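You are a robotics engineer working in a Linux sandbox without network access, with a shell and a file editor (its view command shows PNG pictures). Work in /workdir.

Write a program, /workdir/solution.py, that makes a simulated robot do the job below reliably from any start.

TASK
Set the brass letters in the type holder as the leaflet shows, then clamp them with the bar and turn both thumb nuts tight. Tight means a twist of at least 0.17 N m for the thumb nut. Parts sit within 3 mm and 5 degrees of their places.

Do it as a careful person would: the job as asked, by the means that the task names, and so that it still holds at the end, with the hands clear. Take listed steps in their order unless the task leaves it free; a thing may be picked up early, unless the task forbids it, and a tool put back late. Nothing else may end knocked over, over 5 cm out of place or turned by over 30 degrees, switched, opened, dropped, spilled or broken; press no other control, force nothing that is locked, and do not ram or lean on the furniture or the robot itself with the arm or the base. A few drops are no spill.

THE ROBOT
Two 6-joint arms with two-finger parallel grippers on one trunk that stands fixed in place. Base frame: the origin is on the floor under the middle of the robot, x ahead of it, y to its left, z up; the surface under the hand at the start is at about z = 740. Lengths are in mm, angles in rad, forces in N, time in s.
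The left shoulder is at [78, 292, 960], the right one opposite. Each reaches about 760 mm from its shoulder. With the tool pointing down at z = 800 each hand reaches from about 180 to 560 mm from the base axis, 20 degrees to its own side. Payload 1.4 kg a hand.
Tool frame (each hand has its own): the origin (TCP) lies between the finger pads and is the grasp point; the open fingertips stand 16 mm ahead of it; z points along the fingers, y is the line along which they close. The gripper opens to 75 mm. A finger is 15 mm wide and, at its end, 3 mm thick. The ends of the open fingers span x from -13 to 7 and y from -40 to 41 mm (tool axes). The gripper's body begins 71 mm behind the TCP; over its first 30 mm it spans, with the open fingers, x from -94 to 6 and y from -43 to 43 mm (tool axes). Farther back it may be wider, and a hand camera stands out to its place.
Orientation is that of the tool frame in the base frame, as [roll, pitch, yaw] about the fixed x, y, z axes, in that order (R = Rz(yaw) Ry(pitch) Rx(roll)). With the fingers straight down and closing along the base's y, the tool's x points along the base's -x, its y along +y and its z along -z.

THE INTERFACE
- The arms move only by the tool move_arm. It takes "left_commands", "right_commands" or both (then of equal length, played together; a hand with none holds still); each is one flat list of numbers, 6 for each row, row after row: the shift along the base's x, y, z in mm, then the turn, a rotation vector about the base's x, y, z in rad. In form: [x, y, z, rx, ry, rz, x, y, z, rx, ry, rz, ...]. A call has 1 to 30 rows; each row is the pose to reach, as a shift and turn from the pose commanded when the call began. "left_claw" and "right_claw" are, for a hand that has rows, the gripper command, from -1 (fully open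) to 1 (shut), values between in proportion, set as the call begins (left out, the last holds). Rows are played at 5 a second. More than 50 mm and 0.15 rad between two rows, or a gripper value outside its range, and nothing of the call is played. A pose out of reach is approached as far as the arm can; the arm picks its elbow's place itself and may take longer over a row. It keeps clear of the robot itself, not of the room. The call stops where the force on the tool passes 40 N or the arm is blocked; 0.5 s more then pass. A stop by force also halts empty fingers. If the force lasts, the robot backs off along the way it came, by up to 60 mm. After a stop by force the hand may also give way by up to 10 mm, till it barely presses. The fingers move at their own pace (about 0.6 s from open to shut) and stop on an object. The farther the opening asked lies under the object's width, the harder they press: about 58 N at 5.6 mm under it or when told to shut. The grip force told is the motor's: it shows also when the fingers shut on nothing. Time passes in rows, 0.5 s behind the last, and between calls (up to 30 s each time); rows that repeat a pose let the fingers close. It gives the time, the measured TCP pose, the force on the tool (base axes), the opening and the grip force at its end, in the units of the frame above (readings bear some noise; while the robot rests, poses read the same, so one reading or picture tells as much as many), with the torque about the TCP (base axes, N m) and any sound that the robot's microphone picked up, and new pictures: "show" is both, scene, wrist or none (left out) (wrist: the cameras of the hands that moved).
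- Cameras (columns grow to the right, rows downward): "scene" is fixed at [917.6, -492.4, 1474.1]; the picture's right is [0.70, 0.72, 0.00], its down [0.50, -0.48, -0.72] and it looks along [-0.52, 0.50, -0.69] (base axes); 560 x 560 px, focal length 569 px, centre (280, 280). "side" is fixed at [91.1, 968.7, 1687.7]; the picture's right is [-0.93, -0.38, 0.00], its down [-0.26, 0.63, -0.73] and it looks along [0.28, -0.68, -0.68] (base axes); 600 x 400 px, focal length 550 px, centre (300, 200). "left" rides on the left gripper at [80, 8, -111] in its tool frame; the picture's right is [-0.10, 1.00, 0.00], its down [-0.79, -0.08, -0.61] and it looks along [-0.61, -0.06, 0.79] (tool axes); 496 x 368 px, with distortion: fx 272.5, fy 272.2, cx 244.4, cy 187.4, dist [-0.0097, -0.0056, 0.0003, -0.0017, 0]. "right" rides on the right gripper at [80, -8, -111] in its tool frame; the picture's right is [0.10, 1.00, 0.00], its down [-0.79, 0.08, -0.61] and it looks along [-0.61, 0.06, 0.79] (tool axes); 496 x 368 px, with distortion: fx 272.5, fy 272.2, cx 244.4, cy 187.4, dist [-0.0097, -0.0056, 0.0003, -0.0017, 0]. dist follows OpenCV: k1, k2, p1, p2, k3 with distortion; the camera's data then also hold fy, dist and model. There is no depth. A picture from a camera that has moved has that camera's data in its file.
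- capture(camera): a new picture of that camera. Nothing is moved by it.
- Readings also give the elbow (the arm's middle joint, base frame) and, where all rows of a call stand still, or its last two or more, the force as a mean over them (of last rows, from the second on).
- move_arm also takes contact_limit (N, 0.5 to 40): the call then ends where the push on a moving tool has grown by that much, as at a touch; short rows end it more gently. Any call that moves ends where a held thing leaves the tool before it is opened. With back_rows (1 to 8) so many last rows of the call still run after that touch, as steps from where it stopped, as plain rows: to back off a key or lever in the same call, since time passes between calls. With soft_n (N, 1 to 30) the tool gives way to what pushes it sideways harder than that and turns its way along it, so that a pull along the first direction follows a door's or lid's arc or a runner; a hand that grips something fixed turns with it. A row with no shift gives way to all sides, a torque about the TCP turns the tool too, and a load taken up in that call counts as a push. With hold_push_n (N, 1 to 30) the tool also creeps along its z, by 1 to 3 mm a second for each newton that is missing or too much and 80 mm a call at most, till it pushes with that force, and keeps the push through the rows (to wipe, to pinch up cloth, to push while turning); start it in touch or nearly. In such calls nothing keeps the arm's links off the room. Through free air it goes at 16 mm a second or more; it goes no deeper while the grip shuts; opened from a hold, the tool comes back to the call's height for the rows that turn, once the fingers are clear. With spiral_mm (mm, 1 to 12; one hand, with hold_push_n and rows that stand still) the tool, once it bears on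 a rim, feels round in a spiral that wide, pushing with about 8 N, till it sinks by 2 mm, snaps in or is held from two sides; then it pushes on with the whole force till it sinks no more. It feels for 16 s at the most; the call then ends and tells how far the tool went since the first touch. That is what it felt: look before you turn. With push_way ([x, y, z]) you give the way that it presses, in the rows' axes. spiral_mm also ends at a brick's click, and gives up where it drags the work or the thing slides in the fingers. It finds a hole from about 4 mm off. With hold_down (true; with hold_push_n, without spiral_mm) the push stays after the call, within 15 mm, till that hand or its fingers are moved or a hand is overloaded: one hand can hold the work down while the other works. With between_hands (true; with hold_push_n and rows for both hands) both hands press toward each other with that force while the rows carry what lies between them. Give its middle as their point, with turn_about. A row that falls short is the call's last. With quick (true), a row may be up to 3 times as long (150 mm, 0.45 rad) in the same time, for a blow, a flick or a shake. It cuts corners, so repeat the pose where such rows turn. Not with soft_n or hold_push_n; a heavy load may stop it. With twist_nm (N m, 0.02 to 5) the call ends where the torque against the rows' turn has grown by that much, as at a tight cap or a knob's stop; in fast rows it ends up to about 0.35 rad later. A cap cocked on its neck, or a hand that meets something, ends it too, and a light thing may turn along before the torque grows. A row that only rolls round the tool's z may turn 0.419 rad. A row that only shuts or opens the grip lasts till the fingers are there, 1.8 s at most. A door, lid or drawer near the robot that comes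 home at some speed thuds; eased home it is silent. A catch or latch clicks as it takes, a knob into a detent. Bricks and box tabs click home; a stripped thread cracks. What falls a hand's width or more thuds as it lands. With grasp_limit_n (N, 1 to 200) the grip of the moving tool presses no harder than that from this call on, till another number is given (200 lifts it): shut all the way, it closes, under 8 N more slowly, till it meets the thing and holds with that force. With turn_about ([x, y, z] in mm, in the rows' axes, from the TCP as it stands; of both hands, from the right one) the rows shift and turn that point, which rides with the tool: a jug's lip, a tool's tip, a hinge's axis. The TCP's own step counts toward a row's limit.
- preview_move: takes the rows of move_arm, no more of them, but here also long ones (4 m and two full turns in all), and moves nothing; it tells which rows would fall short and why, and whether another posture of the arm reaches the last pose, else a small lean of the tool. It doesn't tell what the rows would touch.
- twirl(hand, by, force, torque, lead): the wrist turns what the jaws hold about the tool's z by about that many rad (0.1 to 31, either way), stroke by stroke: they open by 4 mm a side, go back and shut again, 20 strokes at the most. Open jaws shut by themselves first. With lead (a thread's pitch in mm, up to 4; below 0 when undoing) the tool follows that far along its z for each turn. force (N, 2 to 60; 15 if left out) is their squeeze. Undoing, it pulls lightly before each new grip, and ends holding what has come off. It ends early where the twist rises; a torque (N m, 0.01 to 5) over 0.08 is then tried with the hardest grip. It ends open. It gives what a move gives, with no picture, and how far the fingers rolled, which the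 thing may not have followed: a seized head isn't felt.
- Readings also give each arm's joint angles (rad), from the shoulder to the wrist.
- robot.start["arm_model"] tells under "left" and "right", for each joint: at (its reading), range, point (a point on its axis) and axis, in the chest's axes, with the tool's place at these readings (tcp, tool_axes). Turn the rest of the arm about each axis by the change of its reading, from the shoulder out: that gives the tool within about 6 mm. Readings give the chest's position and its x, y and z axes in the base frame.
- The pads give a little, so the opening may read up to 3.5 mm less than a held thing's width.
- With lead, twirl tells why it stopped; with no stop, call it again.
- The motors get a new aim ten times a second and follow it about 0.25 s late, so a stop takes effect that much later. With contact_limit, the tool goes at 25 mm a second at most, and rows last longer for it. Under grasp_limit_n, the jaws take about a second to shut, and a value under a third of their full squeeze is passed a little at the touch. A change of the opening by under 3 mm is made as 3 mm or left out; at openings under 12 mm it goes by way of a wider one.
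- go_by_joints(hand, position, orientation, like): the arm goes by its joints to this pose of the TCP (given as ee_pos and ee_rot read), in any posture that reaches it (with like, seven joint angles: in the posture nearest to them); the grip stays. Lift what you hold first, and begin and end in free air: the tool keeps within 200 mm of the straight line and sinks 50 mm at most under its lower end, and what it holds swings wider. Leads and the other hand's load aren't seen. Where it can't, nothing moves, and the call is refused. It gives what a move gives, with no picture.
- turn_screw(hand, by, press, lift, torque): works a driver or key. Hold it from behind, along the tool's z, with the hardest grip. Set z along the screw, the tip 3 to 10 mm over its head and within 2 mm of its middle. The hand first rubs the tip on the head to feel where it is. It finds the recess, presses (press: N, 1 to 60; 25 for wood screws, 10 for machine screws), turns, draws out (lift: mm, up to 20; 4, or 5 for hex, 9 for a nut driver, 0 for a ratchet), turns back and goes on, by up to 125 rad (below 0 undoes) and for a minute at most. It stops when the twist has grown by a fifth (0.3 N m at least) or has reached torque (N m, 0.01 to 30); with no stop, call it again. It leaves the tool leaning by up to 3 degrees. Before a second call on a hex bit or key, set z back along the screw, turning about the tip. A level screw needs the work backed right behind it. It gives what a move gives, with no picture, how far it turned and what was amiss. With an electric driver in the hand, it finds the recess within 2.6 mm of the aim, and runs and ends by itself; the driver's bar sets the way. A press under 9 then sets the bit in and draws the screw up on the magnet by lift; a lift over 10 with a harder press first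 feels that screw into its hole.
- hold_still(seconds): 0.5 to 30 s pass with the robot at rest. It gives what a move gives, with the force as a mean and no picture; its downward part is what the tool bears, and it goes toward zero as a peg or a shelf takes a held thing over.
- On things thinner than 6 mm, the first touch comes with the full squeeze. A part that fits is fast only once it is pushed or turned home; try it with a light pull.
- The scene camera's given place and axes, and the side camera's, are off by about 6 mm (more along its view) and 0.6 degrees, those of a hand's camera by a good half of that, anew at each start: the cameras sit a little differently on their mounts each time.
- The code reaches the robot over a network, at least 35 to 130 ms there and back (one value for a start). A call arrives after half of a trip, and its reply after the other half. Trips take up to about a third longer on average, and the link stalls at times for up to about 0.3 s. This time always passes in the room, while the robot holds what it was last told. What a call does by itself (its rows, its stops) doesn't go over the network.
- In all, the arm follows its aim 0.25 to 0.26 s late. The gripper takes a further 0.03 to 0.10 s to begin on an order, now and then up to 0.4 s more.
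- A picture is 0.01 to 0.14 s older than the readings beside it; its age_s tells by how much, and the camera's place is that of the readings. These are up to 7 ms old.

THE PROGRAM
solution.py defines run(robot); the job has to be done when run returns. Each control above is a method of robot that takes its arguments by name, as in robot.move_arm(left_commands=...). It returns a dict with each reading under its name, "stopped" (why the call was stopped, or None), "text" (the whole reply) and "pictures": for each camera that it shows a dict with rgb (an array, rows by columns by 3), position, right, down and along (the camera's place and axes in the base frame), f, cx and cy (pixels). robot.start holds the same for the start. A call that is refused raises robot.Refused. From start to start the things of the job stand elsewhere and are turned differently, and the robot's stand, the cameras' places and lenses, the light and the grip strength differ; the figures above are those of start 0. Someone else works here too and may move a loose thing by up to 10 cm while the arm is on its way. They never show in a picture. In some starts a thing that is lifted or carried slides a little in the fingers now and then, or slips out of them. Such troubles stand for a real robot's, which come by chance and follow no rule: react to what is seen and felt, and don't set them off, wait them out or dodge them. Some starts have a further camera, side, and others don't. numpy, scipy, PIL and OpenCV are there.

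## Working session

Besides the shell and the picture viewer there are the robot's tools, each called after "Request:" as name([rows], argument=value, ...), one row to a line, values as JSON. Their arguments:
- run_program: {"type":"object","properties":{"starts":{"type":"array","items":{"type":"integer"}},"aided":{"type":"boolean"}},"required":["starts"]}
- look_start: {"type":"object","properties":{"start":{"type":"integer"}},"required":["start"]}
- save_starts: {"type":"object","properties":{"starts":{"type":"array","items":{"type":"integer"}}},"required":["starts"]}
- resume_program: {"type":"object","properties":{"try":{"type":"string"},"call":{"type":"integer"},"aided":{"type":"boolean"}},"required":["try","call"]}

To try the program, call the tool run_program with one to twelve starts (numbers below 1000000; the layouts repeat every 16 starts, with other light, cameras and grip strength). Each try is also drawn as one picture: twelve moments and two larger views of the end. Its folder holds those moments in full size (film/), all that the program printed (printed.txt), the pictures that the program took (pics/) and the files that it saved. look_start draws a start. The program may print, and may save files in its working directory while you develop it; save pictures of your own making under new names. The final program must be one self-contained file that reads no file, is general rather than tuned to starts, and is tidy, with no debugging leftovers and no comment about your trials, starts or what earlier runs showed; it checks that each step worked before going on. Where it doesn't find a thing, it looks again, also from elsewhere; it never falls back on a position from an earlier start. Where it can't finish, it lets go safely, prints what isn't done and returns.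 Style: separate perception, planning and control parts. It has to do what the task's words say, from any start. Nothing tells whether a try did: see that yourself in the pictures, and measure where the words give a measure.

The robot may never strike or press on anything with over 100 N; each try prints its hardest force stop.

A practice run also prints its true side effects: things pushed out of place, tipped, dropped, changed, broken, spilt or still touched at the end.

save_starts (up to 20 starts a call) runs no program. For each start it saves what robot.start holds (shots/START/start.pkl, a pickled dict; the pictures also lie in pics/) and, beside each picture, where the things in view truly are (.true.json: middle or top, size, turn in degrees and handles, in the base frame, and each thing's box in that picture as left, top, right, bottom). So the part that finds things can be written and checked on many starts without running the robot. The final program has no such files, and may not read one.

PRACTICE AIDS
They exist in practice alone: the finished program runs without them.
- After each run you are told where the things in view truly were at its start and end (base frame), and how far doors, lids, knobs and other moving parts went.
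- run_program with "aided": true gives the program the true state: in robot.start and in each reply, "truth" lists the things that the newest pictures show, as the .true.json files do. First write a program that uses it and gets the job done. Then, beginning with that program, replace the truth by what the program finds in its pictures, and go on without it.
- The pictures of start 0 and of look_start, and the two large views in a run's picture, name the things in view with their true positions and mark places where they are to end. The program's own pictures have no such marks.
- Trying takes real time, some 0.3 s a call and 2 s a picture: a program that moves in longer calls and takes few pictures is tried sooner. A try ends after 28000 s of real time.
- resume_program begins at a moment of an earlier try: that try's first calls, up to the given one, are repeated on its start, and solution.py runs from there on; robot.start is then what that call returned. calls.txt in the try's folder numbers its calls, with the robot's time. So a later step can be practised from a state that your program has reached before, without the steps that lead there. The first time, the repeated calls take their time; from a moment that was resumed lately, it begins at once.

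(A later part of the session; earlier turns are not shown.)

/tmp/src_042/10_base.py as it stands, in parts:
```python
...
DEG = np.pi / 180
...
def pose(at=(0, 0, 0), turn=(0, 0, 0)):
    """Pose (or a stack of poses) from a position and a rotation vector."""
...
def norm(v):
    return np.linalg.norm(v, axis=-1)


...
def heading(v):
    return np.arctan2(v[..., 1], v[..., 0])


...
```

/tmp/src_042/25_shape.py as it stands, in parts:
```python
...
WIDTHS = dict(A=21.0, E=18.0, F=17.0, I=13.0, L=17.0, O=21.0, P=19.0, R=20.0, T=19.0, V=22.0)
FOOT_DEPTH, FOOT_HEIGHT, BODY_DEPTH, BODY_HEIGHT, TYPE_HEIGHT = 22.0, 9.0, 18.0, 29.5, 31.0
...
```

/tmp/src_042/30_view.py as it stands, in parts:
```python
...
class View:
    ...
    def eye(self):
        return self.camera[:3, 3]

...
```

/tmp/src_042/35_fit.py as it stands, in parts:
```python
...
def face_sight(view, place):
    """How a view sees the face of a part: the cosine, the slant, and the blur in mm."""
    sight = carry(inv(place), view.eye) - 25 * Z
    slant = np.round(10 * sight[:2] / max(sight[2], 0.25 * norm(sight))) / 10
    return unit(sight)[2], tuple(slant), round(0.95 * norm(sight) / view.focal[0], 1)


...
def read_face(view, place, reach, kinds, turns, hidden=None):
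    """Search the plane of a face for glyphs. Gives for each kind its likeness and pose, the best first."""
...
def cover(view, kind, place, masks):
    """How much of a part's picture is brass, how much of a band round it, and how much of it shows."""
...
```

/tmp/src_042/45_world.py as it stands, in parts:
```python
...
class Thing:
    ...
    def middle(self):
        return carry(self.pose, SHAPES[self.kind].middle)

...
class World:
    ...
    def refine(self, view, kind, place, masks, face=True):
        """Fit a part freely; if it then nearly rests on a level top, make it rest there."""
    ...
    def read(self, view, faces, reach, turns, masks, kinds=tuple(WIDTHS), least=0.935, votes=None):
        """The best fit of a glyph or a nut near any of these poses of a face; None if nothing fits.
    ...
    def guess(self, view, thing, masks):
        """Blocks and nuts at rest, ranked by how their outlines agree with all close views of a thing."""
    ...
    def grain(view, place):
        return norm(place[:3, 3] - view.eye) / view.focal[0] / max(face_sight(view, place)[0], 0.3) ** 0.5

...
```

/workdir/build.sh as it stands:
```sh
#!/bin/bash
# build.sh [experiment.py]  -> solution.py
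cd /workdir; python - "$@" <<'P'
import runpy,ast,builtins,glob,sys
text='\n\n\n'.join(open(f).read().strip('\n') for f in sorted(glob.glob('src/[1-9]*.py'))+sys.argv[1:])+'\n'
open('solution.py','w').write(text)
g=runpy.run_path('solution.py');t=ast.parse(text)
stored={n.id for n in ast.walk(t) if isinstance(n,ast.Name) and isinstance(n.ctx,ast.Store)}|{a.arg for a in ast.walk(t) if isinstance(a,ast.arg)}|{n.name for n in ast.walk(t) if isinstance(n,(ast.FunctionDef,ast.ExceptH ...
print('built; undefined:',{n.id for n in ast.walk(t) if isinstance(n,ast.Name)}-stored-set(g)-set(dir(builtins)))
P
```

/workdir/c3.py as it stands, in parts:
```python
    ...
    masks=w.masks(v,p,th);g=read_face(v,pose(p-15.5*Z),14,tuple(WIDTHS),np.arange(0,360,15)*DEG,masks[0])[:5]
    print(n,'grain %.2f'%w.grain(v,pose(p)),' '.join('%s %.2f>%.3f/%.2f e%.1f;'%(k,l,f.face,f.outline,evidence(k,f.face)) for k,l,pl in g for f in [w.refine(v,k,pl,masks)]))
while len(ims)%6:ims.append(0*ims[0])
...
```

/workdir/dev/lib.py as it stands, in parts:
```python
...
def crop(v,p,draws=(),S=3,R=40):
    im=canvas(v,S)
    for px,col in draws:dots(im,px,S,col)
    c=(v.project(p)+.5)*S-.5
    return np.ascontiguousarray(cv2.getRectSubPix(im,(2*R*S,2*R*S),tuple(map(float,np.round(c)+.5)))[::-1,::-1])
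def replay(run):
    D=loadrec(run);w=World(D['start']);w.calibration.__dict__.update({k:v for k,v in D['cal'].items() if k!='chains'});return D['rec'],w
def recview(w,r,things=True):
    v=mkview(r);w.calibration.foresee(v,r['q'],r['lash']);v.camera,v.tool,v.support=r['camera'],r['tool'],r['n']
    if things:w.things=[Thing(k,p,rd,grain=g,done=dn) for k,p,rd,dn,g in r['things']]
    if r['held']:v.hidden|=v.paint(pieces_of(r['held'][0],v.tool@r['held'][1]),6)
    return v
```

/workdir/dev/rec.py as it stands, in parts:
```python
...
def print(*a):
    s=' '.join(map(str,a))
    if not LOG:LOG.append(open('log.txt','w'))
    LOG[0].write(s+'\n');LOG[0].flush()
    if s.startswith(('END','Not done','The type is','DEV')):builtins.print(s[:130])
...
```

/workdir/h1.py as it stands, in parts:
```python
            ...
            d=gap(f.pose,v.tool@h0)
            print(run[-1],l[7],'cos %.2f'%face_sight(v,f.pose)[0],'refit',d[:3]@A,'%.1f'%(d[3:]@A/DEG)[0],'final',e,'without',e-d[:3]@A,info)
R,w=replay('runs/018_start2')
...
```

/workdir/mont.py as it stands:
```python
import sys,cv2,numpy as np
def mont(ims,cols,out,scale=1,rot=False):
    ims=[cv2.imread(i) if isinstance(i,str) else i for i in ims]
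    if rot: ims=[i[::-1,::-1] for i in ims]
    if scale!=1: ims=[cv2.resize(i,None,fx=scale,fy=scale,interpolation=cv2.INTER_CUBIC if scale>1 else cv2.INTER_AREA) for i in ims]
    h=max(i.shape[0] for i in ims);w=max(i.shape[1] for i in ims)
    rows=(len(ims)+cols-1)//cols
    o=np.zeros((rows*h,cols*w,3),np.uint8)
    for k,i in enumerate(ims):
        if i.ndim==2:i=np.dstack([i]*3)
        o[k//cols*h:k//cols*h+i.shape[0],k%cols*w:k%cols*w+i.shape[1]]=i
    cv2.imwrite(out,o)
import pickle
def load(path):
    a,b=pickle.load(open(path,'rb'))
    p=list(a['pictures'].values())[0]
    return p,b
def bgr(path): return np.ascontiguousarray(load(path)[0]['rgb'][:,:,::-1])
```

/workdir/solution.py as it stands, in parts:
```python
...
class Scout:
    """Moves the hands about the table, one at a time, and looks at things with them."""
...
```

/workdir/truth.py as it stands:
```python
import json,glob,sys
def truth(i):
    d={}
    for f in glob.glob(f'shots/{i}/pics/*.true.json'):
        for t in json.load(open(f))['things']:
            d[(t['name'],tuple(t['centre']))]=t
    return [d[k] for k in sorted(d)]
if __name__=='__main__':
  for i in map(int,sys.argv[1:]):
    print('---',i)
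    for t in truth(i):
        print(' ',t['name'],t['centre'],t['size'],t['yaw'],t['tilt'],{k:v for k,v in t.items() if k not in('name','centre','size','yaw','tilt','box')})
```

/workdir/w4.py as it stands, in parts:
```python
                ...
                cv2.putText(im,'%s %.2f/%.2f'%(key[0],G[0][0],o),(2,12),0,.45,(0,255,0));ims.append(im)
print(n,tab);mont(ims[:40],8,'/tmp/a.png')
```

```bash
cd /workdir && sed -n 1,345p src/45_world.py
```

```text
# ======================================================================================
# Perception: keeping track of the parts
# ======================================================================================


@dataclass(eq=False)
class Thing:
    """A loose part. While its face has not been read, its kind is a guess from its outline."""

    kind: str
    pose: np.ndarray
    read: bool = False
    sure: bool = False  # its face was read in a close and clear view
    grain: float = 9.0  # mm a pixel in the view that gave its pose
    seen: int = 0  # the number of the view that last showed it
    looks: int = 0
    done: bool = False
    views: list = field(default_factory=list)
    barred: list = field(default_factory=list)  # hands and grasps that failed on it where it is
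    votes: dict = field(default_factory=dict)  # for each letter, what the views so far say for it

    @property
    def middle(self):
        return carry(self.pose, SHAPES[self.kind].middle)

    @property
    def upright(self):
        return self.pose[2, 2] > 0.99

    @property
    def leans(self):
        return (RESTS[:, 2, :3] @ self.pose[2, :3]).max() < 0.99

    @property
    def lead(self):
        """How much more speaks for its letter than for any other."""
        return min([self.votes.get(self.kind, 0) - vote for kind, vote in self.votes.items() if kind != self.kind], default=0)

    def distrust(self):
        self.sure, self.votes = False, {}

    def solids(self):
        return [box(self.pose, low, high) for low, high in SHAPES[self.kind].boxes]


class World:
    """What the program believes about the table."""

    def __init__(self, start):
        self.chains = {side: Chain(start, side) for side in SIDES}
        mounts = {}
        for side in SIDES:
            turn = Rotation.from_euler("xyz", start[f"{side}_ee_rot"]).as_rotvec()
            mounts[side] = inv(pose(start[f"{side}_ee_pos"], turn)) @ camera_pose(start["pictures"][side])
        self.calibration = Calibration(self.chains, mounts)
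        self.things = []
        self.views = 0
        self.lost = None  # where a part last went missing
        self.doubt = False  # a part that was set may have been upset since

    @property
    def holder(self):
        return self.calibration.fixture(0)

    @property
    def bench(self):
        """The frame in which the table and the leaflet are known."""
        return self.holder if self.calibration.home is None else self.calibration.home

    def pieces(self):
        return [piece for thing in self.things for piece in pieces_of(thing.kind, thing.pose)]

    def walls(self):
        """The tall things that stand still."""
        return robot_solids(self.chains) + (leaflet_solids(self.bench) if self.calibration.known[0] else [])

    def space(self, without=(), holder=True):
        solids = self.walls()
        if self.calibration.known[0] and holder:
            solids.append(box(self.holder, (-HOLDER_HALF[0], -HOLDER_HALF[1], 0), (*HOLDER_HALF, SPINE)))
            solids += [box(self.holder, (-3, y - 3, 0), (3, y + 3, STUD_TOP)) for y in (-STUD_Y, STUD_Y)]
        for index in (1, 2):
            if self.calibration.known[index]:
                solids.append(box(self.calibration.fixture(index), (*np.negative(TRAY_HALF), 0), (*TRAY_HALF, FELT - TABLE)))
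        if self.calibration.known[2]:
            solids += [box(self.calibration.fixture(2), (x - 6, -100, 0), (x + 6, -50, 16)) for x in (-60, 60)]
        return Space(solids + [solid for thing in self.things if thing not in without for solid in thing.solids()])

    def grounds(self, point):
        """The heights of the level tops that a part with its middle over this point may rest on."""
        local = abs(carry(inv(self.holder), point))[:2]
        if (local < HOLDER_HALF).all():
            return [TABLE + FLOOR, TABLE + RAIL] if local[1] < ROWS[0][2] else [TABLE + RAIL]
        for index in (1, 2):
            local = abs(carry(inv(self.calibration.fixture(index)), point))[:2]
            if self.calibration.known[index] and (local < TRAY_HALF).all():
                return [FELT]
        return [TABLE]

    def may_lean(self, point):
        """Whether there is anything round a point for a nut to lean on."""
        ring = point + carry(spin(Z, np.arange(12) * np.pi / 6), 17 * X)
        ring[:, 2] = min(self.grounds(spot)[0] for spot in ring) + 4
        own = [thing for thing in self.things if norm((thing.middle - point)[:2]) < 14]
        return self.space(own).clearance(np.eye(4), np.c_[ring, np.zeros(12)]) < 3

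    def on_table(self, points):
        local = carry(inv(self.bench), points)
        behind = (local[..., 0] > 146) & (abs(local[..., 1] + 38) < 215)
        return (local[..., 0] > -235) & (local[..., 0] < 260) & (abs(local[..., 1]) < 560) & ~behind

    def in_sight(self, view, point):
        """Whether a point lies over the table, with no wall between it and the camera."""
        for place, half in self.walls():
            eye, end = carry(inv(place), np.array([view.eye, point]))
            enter, leave = passage(eye[None], end - eye, -half, half)
            if max(enter[0], 0) < min(leave[0], 1):
                return False
        return bool(self.on_table(point))

    def masks(self, view, point, thing=None):
        """The pixels that other things hide in front of a point, and those that they take up at all."""
        others = [other for other in self.things if other is not thing and other.kind != "lump"
                  and (other.kind == "bar" or unit(other.middle - view.eye) @ unit(point - view.eye) > 0.9)]
        nearer = [other for other in others if other.kind != "bar"
                  and norm((other.middle - view.eye)[:2]) < norm((point - view.eye)[:2])]
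        paint = lambda things, grow: view.paint([p for t in things for p in pieces_of(t.kind, t.pose)], grow)
        return view.hidden | paint(nearer, 0), view.hidden | paint(others, 2)

    def lower(self, view, kind, place, height):
        """Move a part along the line of sight till its lowest corner is at this height."""
        ray = carry(place, SHAPES[kind].middle * (1, 1, 1.6)) - view.eye
        return shifted(place, ray * (height - carry(place, SHAPES[kind].corners)[:, 2].min()) / min(ray[2], -1.0))

    def refine(self, view, kind, place, masks, face=True):
        """Fit a part freely; if it then nearly rests on a level top, make it rest there."""
        fit = fit_part(view, kind, place, FREE, masks, face=face)
        ups = RESTS[:, 2, :3] @ fit.pose[:3, :3].T
        up = ups[np.argmax(ups[:, 2])]
        low = carry(fit.pose, SHAPES[kind].corners)[:, 2].min()
        vague = 1 + 2 * (kind == "nut")  # a disc tells little of its distance and its tilt
        if up[2] < np.cos((7 + 3 * vague) * DEG) and (kind != "nut" or self.may_lean(place[:3, 3])):
            for height in (TABLE, FELT):  # it leans on something, with its lowest corner on the ground
                laid = self.lower(view, kind, fit.pose, height)
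                foot = min(carry(laid, SHAPES[kind].corners), key=lambda corner: corner[2])
                if abs(height - low) < 6 * vague ** 1.4 and height in self.grounds(foot):
                    fit.pose = laid
                    break
            return fit
        centre = pose(SHAPES[kind].middle * (1, 1, 1.6))
        place = nudge(fit.pose @ centre, np.r_[0, 0, 0, np.cross(up, Z)]) @ inv(centre)
        for height in sorted((TABLE, TABLE + FLOOR, FELT, TABLE + RAIL), key=lambda height: abs(height - low)):
            laid = self.lower(view, kind, place, height)
            close = abs(height - low) < 0.03 * vague * norm(laid[:3, 3] - view.eye) + 2
            if close and height in self.grounds(carry(laid, SHAPES[kind].middle)):
                return fit_part(view, kind, laid, LEVEL, masks, (2, 2, 2), face)
        return fit

    def read(self, view, faces, reach, turns, masks, kinds=tuple(WIDTHS), least=0.935, votes=None):
        """The best fit of a glyph or a nut near any of these poses of a face; None if nothing fits.

        One letter may pass for another in a single view. With votes, the letter must be the best in all views together.
        """
        guesses = [guess for place in faces if face_sight(view, place)[0] > 0.35
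                   for guess in read_face(view, place, reach, kinds, turns, masks[0])[:4] if guess[1] > 0.55]
        fits = [self.refine(view, kind, place, masks) for kind, _, place in guesses]

        def holds(fit):  # a clear glyph needs no outline, and a clear outline makes up for a dull glyph
            if fit.kind == "nut":
                return fit.face > least and not fit.outline < 0.45
            if fit.outline < 0.15:
                return fit.face > min(least + 0.2, 0.99 if fit.kind == "I" else 0.97)
            return fit.face > least - 0.04 * (fit.outline > 0.7 and self.grain(view, fit.pose) < 1.25)

        scores = {kind: max([0] + [evidence(kind, fit.face) for fit in fits if fit.kind == kind and fit.face > 0])
                  for kind in kinds}
        fits = [fit for fit in fits if holds(fit) and cover(view, fit.kind, fit.pose, masks)[0] > 0.15]
        if fits and votes is not None:
            votes.update({kind: votes.get(kind, 0) + max(scores[kind] - max(scores.values()), -6) for kind in kinds})
            fits = [fit for fit in fits if fit.kind == max(votes, key=votes.get)]
        return max(fits, key=lambda fit: evidence(fit.kind, fit.face), default=None)

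    def guess(self, view, thing, masks):
        """Blocks and nuts at rest, ranked by how their outlines agree with all close views of a thing."""
        ground = self.grounds(thing.middle)[-1]
        laid = lambda kind, rest, yaws, z=ground: [
            (kind, place) for place in resting(kind, spin(Z, np.multiply(yaws, DEG)) @ rest, thing.middle, z)]
        lying = [guess for kind in "ILTV" for rest in RESTS[[1, 3]] for guess in laid(kind, rest, range(0, 360, 15))]
        on_end = [[guess for kind in "ILTV" for guess in laid(kind, rest, range(0, 180, 20))] for rest in RESTS[[0, 5]]]
        nuts = laid("nut", RESTS[0], [0]) + laid("nut", RESTS[1], range(0, 180, 20))
        if self.may_lean(thing.middle):
            nuts += [guess for tilt in (22, 38) for guess in laid("nut", spin(X, tilt * DEG), range(0, 360, 30), TABLE)]
        guesses = [(thing.kind, thing.pose)] * (thing.kind != "lump") + match_outlines(view, lying, 14, masks[1])[:7]
        flip = lambda kind, place: nudge(place @ pose(SHAPES[kind].middle), np.pi * np.eye(6)[5]) @ pose(-SHAPES[kind].middle)
        guesses += [(kind, flip(kind, place)) for kind, place in guesses[:4]]
        for some, count in zip(on_end + [nuts], (2, 2, 5)):
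            guesses += match_outlines(view, some, 14, masks[1])[:count]
        thing.views = thing.views[-3:] + [view]
        all_masks, scored = [self.masks(seen, thing.middle, thing) for seen in thing.views], []
        for kind, place in guesses:
            scores = []
            for seen, seen_masks in zip(thing.views, all_masks):
                fit = fit_part(seen, kind, place, LEVEL, seen_masks, (4, 2, 2), face=False)
                scores.append(agreement(seen, fit, seen_masks))
                place = fit.pose
            scored.append((np.mean(scores), kind, place))
        return sorted(scored, key=lambda entry: -entry[0])

    def identify(self, view, thing):
        """Try to tell what an unread thing is."""
        masks, ground = self.masks(view, thing.middle, thing), self.grounds(thing.middle)[-1]
        under = lambda height: pose(view.on_level(view.project(thing.middle), ground + 0.6 * height) * (1, 1, 0) + ground * Z)
        fit = self.read(view, [under(NUT_HEIGHT)], 14, [0], masks, ("nut",))
        fit = fit or self.read(view, [under(TYPE_HEIGHT)], 18, np.arange(0, 360, 15) * DEG, masks, votes=thing.votes)
        if not fit and norm(thing.middle - view.eye) < 240:
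            guesses = self.guess(view, thing, masks)
            ends = [place @ end for _, kind, place in guesses[:4] if kind != "nut" and abs(place[2, 2]) < 0.5
                    for end in (np.eye(4), pose(BODY_HEIGHT * Z, np.pi * X))]
            fit = self.read(view, ends, 8, np.arange(4) * np.pi / 2, masks, votes=thing.votes)
            nuts = [place for _, kind, place in guesses[:3] if kind == "nut"]
            fit = fit or self.read(view, nuts, 6, [0], masks, ("nut",))
            score, thing.kind, thing.pose = guesses[0]
            if not fit and score > max([0.65] + [other + 0.12 for other, kind, _ in guesses if kind != "nut"]):
                fit = self.refine(view, "nut", thing.pose, masks, face=False)  # no block is that round
            if score < 0.5:
                thing.kind, thing.pose = "lump", resting("lump", RESTS[0], thing.middle, ground)
        if fit:
            self.take(thing, view, fit)

    def take(self, thing, view, fit):
        flipped = fit.kind in REVERSIBLE and fit.pose[:3, 0] @ thing.pose[:3, 0] < 0
        thing.kind, thing.pose, thing.read, thing.views = fit.kind, fit.pose @ spin(Z, np.pi * flipped), True, []
        thing.grain, thing.seen = self.grain(view, fit.pose), self.views
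        thing.sure |= thing.grain < 1.1 and fit.face > 0.96

    @staticmethod
    def grain(view, place):
        return norm(place[:3, 3] - view.eye) / view.focal[0] / max(face_sight(view, place)[0], 0.3) ** 0.5

    def follow(self, view, thing):
        """Check a known thing against a view. Tells whether it is still there."""
        masks = self.masks(view, thing.middle, thing)
        inside, _, showing = cover(view, thing.kind, thing.pose, masks)
        if showing < 0.8:
            return True
        if inside < 0.08:
            return False
        if thing.done:
            return True
        if not thing.read:
            self.identify(view, thing)
            thing.seen = self.views
            return True
        grain, cosine = self.grain(view, thing.pose), face_sight(view, thing.pose)[0]
        if cosine > 0.4 and grain < 1.3:
            block, fit = thing.kind in WIDTHS, None
            if block and thing.lead < 9:
                fit = self.read(view, [thing.pose], 6, [0, np.pi], masks, votes=thing.votes)
            fit = fit or self.read(view, [thing.pose], 6, [0], masks, (thing.kind,), 0.68 if block and thing.sure else 0.935)
            better = fit and fit.kind != thing.kind or grain < max(1.3 * thing.grain, 0.8)
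            if fit and fit.face > 0.85 and (better or norm(fit.pose[:3, 3] - thing.pose[:3, 3]) > 5):
                self.take(thing, view, fit)
            if block and not fit and in_shadow(view, thing.kind, thing.pose):
                return not fit_part(view, thing.kind, thing.pose, LEVEL, masks, (2, 2), False).outline < 0.5
            if fit or block:
                return bool(fit) or showing < 0.97 or cosine < 0.6
        if (thing.kind == "nut" or not thing.upright) and norm(thing.middle - view.eye) < 220:
            fit = self.refine(view, thing.kind, thing.pose, masks, face=False)
            if fit.outline > 0.55:
                thing.pose, thing.seen = fit.pose, self.views
            return not fit.outline < 0.25
        return True

    def discover(self, view):
        """Add the brass in a view that no known thing explains."""
        tried = []
        rims = view.paint([carry(self.calibration.fixture(index), rim) for index in (1, 2) for rim in TRAY_RIMS], 2)
        for _ in range(20):
            known = view.paint(self.pieces() + tried, 4)
            loose = ((view.brass > 0.6) & ~view.glare & (known == 0) & (view.hidden == 0)).astype(np.uint8)
            loose = cv2.morphologyEx(cv2.morphologyEx(loose, cv2.MORPH_OPEN, np.ones((2, 2))), cv2.MORPH_CLOSE, np.ones((5, 5)))
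            depth = cv2.distanceTransform(np.pad(loose, 1), cv2.DIST_L2, 3)[1:-1, 1:-1]
            count, labels, stats, centres = cv2.connectedComponentsWithStats(loose)
            blobs = []
            for label in range(1, count):
                own = depth * (labels == label)
                core = np.argwhere(own > 0.7 * own.max())[:, ::-1]
                pixel = core[np.argmin(norm(core - centres[label]))]
                point = view.on_level(pixel, TABLE + 18)
                scale = norm(point - view.eye) / view.focal[0]
                if (own.max() * scale > 4.5 and 130 < stats[label, 4] * scale ** 2 < 5000 and scale < 1.35
                        and rims[labels == label].mean() < 0.85  # bright wood is nearly as yellow as brass
                        and unit(view.eye - point)[2] > 0.55 and self.in_sight(view, point)):
                    blobs.append((scale, point))
            blobs = [blob for blob in blobs if all(norm((blob[1] - thing.middle)[:2]) > 14 for thing in self.things)]
            if not blobs:
                return
            point = min(blobs, key=lambda blob: blob[0])[1]
            thing = Thing("lump", resting("lump", RESTS[0], point, self.grounds(point)[-1]), seen=self.views)
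            tried += pieces_of(thing.kind, thing.pose)
            self.things.append(thing)
            self.identify(view, thing)
            self.merge(thing)
            if thing in self.things:
                tried.pop()

    def find_bar(self, views):
        """Search views for the bar: on its rests, on the table, and lying across the type. None if it is not there."""
        off_holder = lambda points: self.on_table(points) & (
            abs(carry(inv(self.holder), points))[..., :2] > np.add(HOLDER_HALF, 8)).any(-1)
        masks = [view.hidden for view in views]
        for near, height in ((off_holder, FELT + 8), (off_holder, TABLE + 2), (self.on_table, TABLE + RAIL + 16)):
            for place in find_strips(views, BAR_HALF, height + BAR_HEIGHT, near)[:4]:
                place = shifted(place, -BAR_HEIGHT * Z)
                place = fit_edges(views, masks, BAR_SIDES, place, [3, 0, 6, 0.03, 0.003, 0.03], (6, 4))[0]
                fit = fit_bar(views, masks, place, [3, 0, 3, 0.01, 0.001, 0.02], 2, 40)
                if fit.outline > 0.66 and not fit.face < 0.2:
                    return Thing("bar", fit.pose, True)
        return None

    def follow_bar(self, view, bar):
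        """Check the bar against a view. Tells whether it is still there."""
        mask = view.hidden | view.paint([piece for thing in self.things if thing is not bar and thing.middle[2] > bar.middle[2]
                                         for piece in pieces_of(thing.kind, thing.pose)], 1)
        if view.shows(view.project(carry(bar.pose, BAR_SIDES.points)), mask).mean() < 0.35:
            return True
        return not fit_bar([view], [mask], bar.pose, [2, 0, 2, 0.005, 0.001, 0.02], 7, 0).outline < 0.4

    def holes(self, bar):
        """Where the bar's holes are in the holder, the right one first."""
        holes = carry(inv(self.holder) @ bar.pose, STUDS)
        return holes[np.argsort(holes[:, 1])]

    def locate_bar(self, bar, holes):
        """Place the bar by where its holes were seen. Tells whether that fits."""
        if any(hole is None for hole in holes) or abs(norm(holes[1] - holes[0]) - 2 * STUD_Y) > 5:
            return False
        if (abs(carry(inv(self.holder), np.array(holes)) - SPINE / 2 * Z) < (*HOLDER_HALF, 5)).all(1).any():
            return False  # the spine with a stud looks much like the bar with a hole
        for hole in holes:
            by_stud = norm((carry(self.holder, STUDS) - hole)[:, :2]).min() < 20
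            levels = TABLE + np.array([BAR_SEAT, STUD_TOP] if by_stud else [0, FELT - TABLE, RAIL, FLOOR + TYPE_HEIGHT])
            level = levels[np.argmin(abs(levels - hole[2]))]
            hole[2] = level if abs(level - hole[2]) < 5 else hole[2]
        bar.pose = bar_between(*holes)
```

```bash
cd /workdir && sed -n 1,95p src/30_view.py; cat dev/lib.py
```

```text
# ======================================================================================
# Perception: pictures, edges, and where the hands and the fixtures truly are
# ======================================================================================


def camera_pose(picture):
    axes = np.array([picture["right"], picture["down"], picture["along"]]).T
    return pose(picture["position"], Rotation.from_matrix(axes).as_rotvec())


def colour_cast(rgb):
    """The tint of the grey things in a picture; lamps tend to be warm."""
    some, cast = rgb[::4, ::4].reshape(-1, 3) + 1, np.array([1.1, 1.0, 0.92])
    some = some[(some.min(1) > 50) & (some.max(1) < 250)]
    for spread in (1.4, 1.2):
        grey = some[(some / cast).max(1) < spread * (some / cast).min(1)]
        cast = np.median(grey / grey.mean(1, keepdims=True), 0) if len(grey) > 200 else cast
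    return cast


def is_blue(rgb):
    return rgb[..., 2] > 1.05 * rgb[..., 0] + 7


def is_red(rgb):
    return rgb[..., 0] - rgb[..., 1] > 2 * abs(rgb[..., 1] - rgb[..., 2]) + 0.08 * rgb[..., 0] + 12


def brassiness(rgb):
    """About 1 on brass, 0 on grey, felt and wood."""
    red, green, blue = np.moveaxis(rgb, -1, 0)
    yellow = (green - blue - 0.85 * np.maximum(red - green, 0)) / (np.minimum(green, 170) + 22)
    return np.clip((yellow - 0.045) / 0.1, 0, 1) * (red > 0.9 * green)


class View:
    """One picture of a hand's camera. `camera` and `tool` are set by the calibration."""

    def __init__(self, picture, side, opening):
        self.side, self.opening = side, opening
        self.focal = np.array([picture["f"], picture.get("fy", picture["f"])])
        self.centre = np.array([picture["cx"], picture["cy"]]) - 0.5
        self.dist = picture.get("dist", np.zeros(5))
        rgb = cv2.GaussianBlur(np.asarray(picture["rgb"], np.float32), (0, 0), 0.6)
        self.rgb = (rgb / colour_cast(rgb)).astype(np.float32)
        burnt = rgb[..., 0] > 246
        self.rgb[burnt, 0] = self.rgb[burnt, :2].max(-1)
        self.shine = self.rgb[..., 0] + self.rgb[..., 1] - 0.6 * self.rgb[..., 2]
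        self.size = np.array(rgb.shape[1::-1])
        glare = self.glare = np.minimum(rgb[..., 0], rgb[..., 1]) > 246
        self.rgb[glare, 2] = np.minimum(self.rgb[glare, 2], 0.8 * self.rgb[glare, 1])
        self.rgb[glare, 0] = self.rgb[glare, 1]
        self.brass = brassiness(self.rgb)
        self.camera = self.tool = np.eye(4)
        self.hidden = np.zeros(rgb.shape[:2], np.uint8)
        self.support, self.holder_there, self.held = 0, None, None  # edge points that fit; None: it does not tell

    @property
    def eye(self):
        return self.camera[:3, 3]

    def _distort(self, flat):
        x, y = flat[..., 0], flat[..., 1]
        k1, k2, p1, p2 = self.dist[:4]
        r = x * x + y * y
        radial = 1 + k1 * r + k2 * r * r
        return np.stack([x * radial + 2 * p1 * x * y + p2 * (r + 2 * x * x),
                         y * radial + 2 * p2 * x * y + p1 * (r + 2 * y * y)], -1)

    def project(self, points):
        local = (points - self.eye) @ self.camera[:3, :3]
        flat = np.clip(local[..., :2] / np.maximum(local[..., 2:], 1e-3), -2, 2)
        return self._distort(flat) * self.focal + self.centre

    def slope(self, points):
        """How the pixels of points move with the points."""
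        local = (points - self.eye) @ self.camera[:3, :3]
        depth = np.maximum(local[..., 2:], 1.0)
        axes = self.camera[:3, :3].T
        return (axes[:2] - (local[..., :2] / depth)[..., None] * axes[2]) * (self.focal / depth)[..., None]

    def on_level(self, pixels, z):
        """Where the rays through pixels meet a level plane."""
        seen = flat = (np.asarray(pixels, float) - self.centre) / self.focal
        for _ in range(2):
            flat = flat + seen - self._distort(flat)
        rays = np.concatenate([flat, np.ones_like(flat[..., :1])], -1) @ self.camera[:3, :3].T
        return self.eye + rays * ((z - self.eye[2]) / np.minimum(rays[..., 2], -1e-3))[..., None]

    def sample(self, image, pixels):
        where = pixels.reshape(-1, 2).astype(np.float32)
        count = len(where)
        where = np.resize(where, (count // 512 + 1, 512, 2))
        values = cv2.remap(image, where, None, cv2.INTER_LINEAR, borderMode=cv2.BORDER_REPLICATE)
        return values.reshape(-1, *image.shape[2:])[:count].reshape(pixels.shape[:-1] + image.shape[2:])
import glob,pickle,sys,time
import numpy as np
np.set_printoptions(precision=2,suppress=True,linewidth=190)
for f in sorted(glob.glob('/workdir/src/[1-8]*.py')): exec(compile(open(f).read(),f,'exec'))
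sys.path.insert(0,'/workdir')
from mont import mont
def reading(r,side): return pose(r[side+'_ee_pos'],Rotation.from_euler('xyz',r[side+'_ee_rot']).as_rotvec())
def canvas(v,S=2): return cv2.resize(np.clip(v.rgb[:,:,::-1],0,255).astype(np.uint8),None,fx=S,fy=S,interpolation=cv2.INTER_CUBIC)
def dots(im,px,S=2,col=(0,255,0)):
    for p in np.round((px+.5)*S-.5).astype(int):
        if 0<=p[0]<im.shape[1] and 0<=p[1]<im.shape[0]: im[p[1],p[0]]=col
    return im
def edgeof(im,mask,S=2,col=(255,0,255)):
    m=cv2.resize(mask.astype(np.uint8),None,fx=S,fy=S,interpolation=cv2.INTER_NEAREST);im[cv2.dilate(m,None)!=m]=col;return im
def loadrec(path):
    D=pickle.load(open(path+'/rec.pkl','rb'));return D
def mkview(r):
    return View(dict(r['pic'],rgb=cv2.imdecode(r['png'],1)),r['side'],r['opening'])
from truth import truth
GOOD=['runs/015_start0','runs/015_start15','runs/015_start5','runs/015_start2','runs/015_start11','runs/014_start13']
def dataset(path):
    """views with their located cameras, truth (my frame), world"""
    D=loadrec(path);w=World(D['start']);w.calibration.__dict__.update({k:v for k,v in D['cal'].items() if k!='chains'});cal=w.calibration
    V=[]
    # relocate with the final calibration
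    saved=cal.records;x=cal.x.copy();cov=cal.cov.copy();cal.solve=lambda:None
    for r in D['rec']:
        cal.records={s:[0]*20 for s in SIDES}
        v=mkview(r);v.support=cal.locate(v,r['q'],r['lash']);v.tag=r['tag'];v.raw=cv2.imdecode(r['png'],1);V.append(v)
    T=truth(int(path.split('start')[1])%16);H=[t for t in T if 'holder' in t['name']][0]
    M=w.holder@pose((-H['centre'][0],-H['centre'][1],-740));out=[]
    for t in T:
        if 'letter' in t['name']:
            out.append(dict(letter=t['name'].split()[1].upper(),centre=carry(M,t['centre']),tilt=t['tilt'],yaw=(t['yaw']+90)*DEG+heading(M[:3,0]),foot=t['foot_top_z'][0]))
    return w,V,out
def quickset(path):
    D=loadrec(path);S=pickle.load(open(path+'/ds.pkl','rb'));w=World(D['start']);w.calibration.__dict__.update({k:v for k,v in D['cal'].items() if k!='chains'});V=[]
    for r,(c,t,n,tag) in zip(D['rec'],S['views']):
        v=mkview(r);w.calibration.foresee(v,r['q'],r['lash']);v.camera,v.tool,v.support,v.tag=c,t,n,tag;V.append(v)
    return w,V,S['T']
def crop(v,p,draws=(),S=3,R=40):
    im=canvas(v,S)
    for px,col in draws:dots(im,px,S,col)
    c=(v.project(p)+.5)*S-.5
    return np.ascontiguousarray(cv2.getRectSubPix(im,(2*R*S,2*R*S),tuple(map(float,np.round(c)+.5)))[::-1,::-1])
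def replay(run):
    D=loadrec(run);w=World(D['start']);w.calibration.__dict__.update({k:v for k,v in D['cal'].items() if k!='chains'});return D['rec'],w
def recview(w,r,things=True):
    v=mkview(r);w.calibration.foresee(v,r['q'],r['lash']);v.camera,v.tool,v.support=r['camera'],r['tool'],r['n']
    if things:w.things=[Thing(k,p,rd,grain=g,done=dn) for k,p,rd,dn,g in r['things']]
    if r['held']:v.hidden|=v.paint(pieces_of(r['held'][0],v.tool@r['held'][1]),6)
    return v
```

```bash
cd /workdir && cat > d1.py <<'E'
exec(open('dev/lib.py').read())
run=sys.argv[1];R,w=replay('runs/'+run);ims=[]
for spec in sys.argv[2:]:
    n,x,y=map(int,spec.split(','))
    v=recview(w,R[n]);t=min(w.things,key=lambda t:norm(t.middle[:2]-(x,y)))
    masks=w.masks(v,t.middle,t);G=w.guess(v,t,masks)
    print('#',n,t.kind,t.middle,'guesses',[(round(s,2),k,round(heading(p[:3,2])/DEG),round(p[2,2],1)) for s,k,p in G[:5]])
    ends=[p@e for _,k,p in G[:4] if k!='nut' and abs(p[2,2])<.5 for e in (np.eye(4),pose(BODY_HEIGHT*Z,np.pi*X))]
    for p in ends:
        c=face_sight(v,p)[0]
        if c>.35:
            g=read_face(v,p,8,tuple(WIDTHS),np.arange(4)*np.pi/2,masks[0])[:4]
            F=[w.refine(v,k,q,masks) for k,_,q in g]
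            print('   cos %.2f'%c,' '.join('%s %.2f>%.2f/o%.2f/c%.2f'%(k,s,f.face,f.outline,cover(v,k,f.pose,masks)[0]) for (k,s,_),f in zip(g,F)),'grain %.2f'%w.grain(v,p))
    ims.append(crop(v,t.middle,S=5,R=36))
cv2.imwrite('/tmp/a.png',np.hstack(ims))
E
python d1.py 045_start1021 54,373,397 56,373,397 73,252,0
```

```text
# 54 V [372.91 397.37 751.  ] guesses [(np.float64(0.91), 'V', -77, np.float64(0.0)), (np.float64(0.91), 'V', -77, np.float64(0.0)), (np.float64(0.87), 'T', -76, np.float64(0.0)), (np.float64(0.82), 'L', -76, np.float64(0.0)), (np.float64(0.77), 'T', -73, np.float64(-0.1))]
   cos 0.69 A 0.81>0.82/o0.89/c0.82 V 0.81>0.83/o0.89/c0.80 T 0.69>0.71/o0.25/c0.75 L 0.65>0.56/o0.23/c0.74 grain 1.07
   cos 0.69 V 0.81>0.83/o0.89/c0.80 A 0.81>0.82/o0.89/c0.82 T 0.69>0.71/o0.26/c0.75 L 0.65>0.53/o0.34/c0.75 grain 1.07
   cos 0.69 A 0.85>0.82/o0.89/c0.82 V 0.83>0.82/o0.89/c0.80 T 0.69>0.70/o0.23/c0.76 P 0.63>0.63/o0.76/c0.84 grain 1.09
   cos 0.69 A 0.86>0.82/o0.89/c0.82 V 0.84>0.82/o0.88/c0.80 T 0.68>0.69/o0.22/c0.74 P 0.63>0.62/o0.77/c0.84 grain 1.09
# 56 V [370.9  397.86 751.  ] guesses [(np.float64(0.87), 'V', -78, np.float64(0.0)), (np.float64(0.87), 'V', -78, np.float64(0.0)), (np.float64(0.82), 'T', -79, np.float64(0.0)), (np.float64(0.8), 'T', -76, np.float64(-0.1)), (np.float64(0.76), 'L', -77, np.float64(0.0))]
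   cos 0.66 A 0.92>0.93/o0.86/c0.84 V 0.91>0.92/o0.83/c0.83 T 0.68>0.71/o0.09/c0.57 I 0.66>-0.01/o0.71/c0.93 grain 1.09
   cos 0.66 V 0.91>0.92/o0.82/c0.82 A 0.91>0.93/o0.86/c0.84 T 0.68>0.70/o0.11/c0.59 I 0.65>0.00/o0.69/c0.93 grain 1.09
   cos 0.66 A 0.94>0.93/o0.86/c0.84 V 0.93>0.92/o0.83/c0.83 T 0.68>0.71/o0.10/c0.56 I 0.66>0.01/o0.68/c0.93 grain 1.10
   cos 0.58 V 0.94>0.92/o0.83/c0.83 A 0.95>0.93/o0.86/c0.84 I 0.70>-0.03/o0.72/c0.93 T 0.63>0.70/o0.14/c0.59 grain 1.16
# 73 V [253.85  -0.84 751.  ] guesses [(np.float64(0.87), 'V', -133, np.float64(0.0)), (np.float64(0.87), 'V', -133, np.float64(0.0)), (np.float64(0.83), 'T', -133, np.float64(0.0)), (np.float64(0.79), 'L', 49, np.float64(-0.1)), (np.float64(0.78), 'L', -133, np.float64(0.0))]
   cos 0.55 I 0.75>0.73/o0.61/c0.84 O 0.68>0.75/o0.89/c0.84 R 0.66>0.50/o0.60/c0.75 P 0.55>0.54/o0.46/c0.72 grain 1.18
   cos 0.55 I 0.75>0.75/o0.60/c0.83 O 0.68>0.75/o0.89/c0.84 R 0.67>0.72/o0.58/c0.87 L 0.56>0.59/o0.09/c0.53 grain 1.18
   cos 0.55 I 0.78>0.74/o0.60/c0.84 O 0.69>0.75/o0.89/c0.84 F 0.53>0.41/o0.64/c0.81 L 0.53>0.53/o0.01/c0.70 grain 1.19
   cos 0.63 I 0.70>0.73/o0.60/c0.84 O 0.64>0.75/o0.89/c0.84 L 0.56>0.50/o0.38/c0.80 P 0.44>0.37/o0.38/c0.76 grain 1.11
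```

View /tmp/a.png

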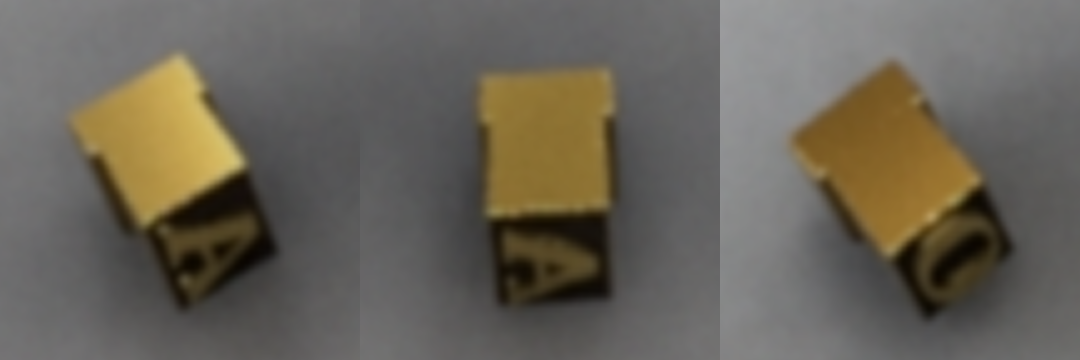

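```bash
cd /workdir
./build.sh dev/rec.py e4.py && python -m py_compile solution.py && tail -1 solution.py
```

```text
built; undefined: set()
def run(robot):go(Job(Proxy(robot)))
```

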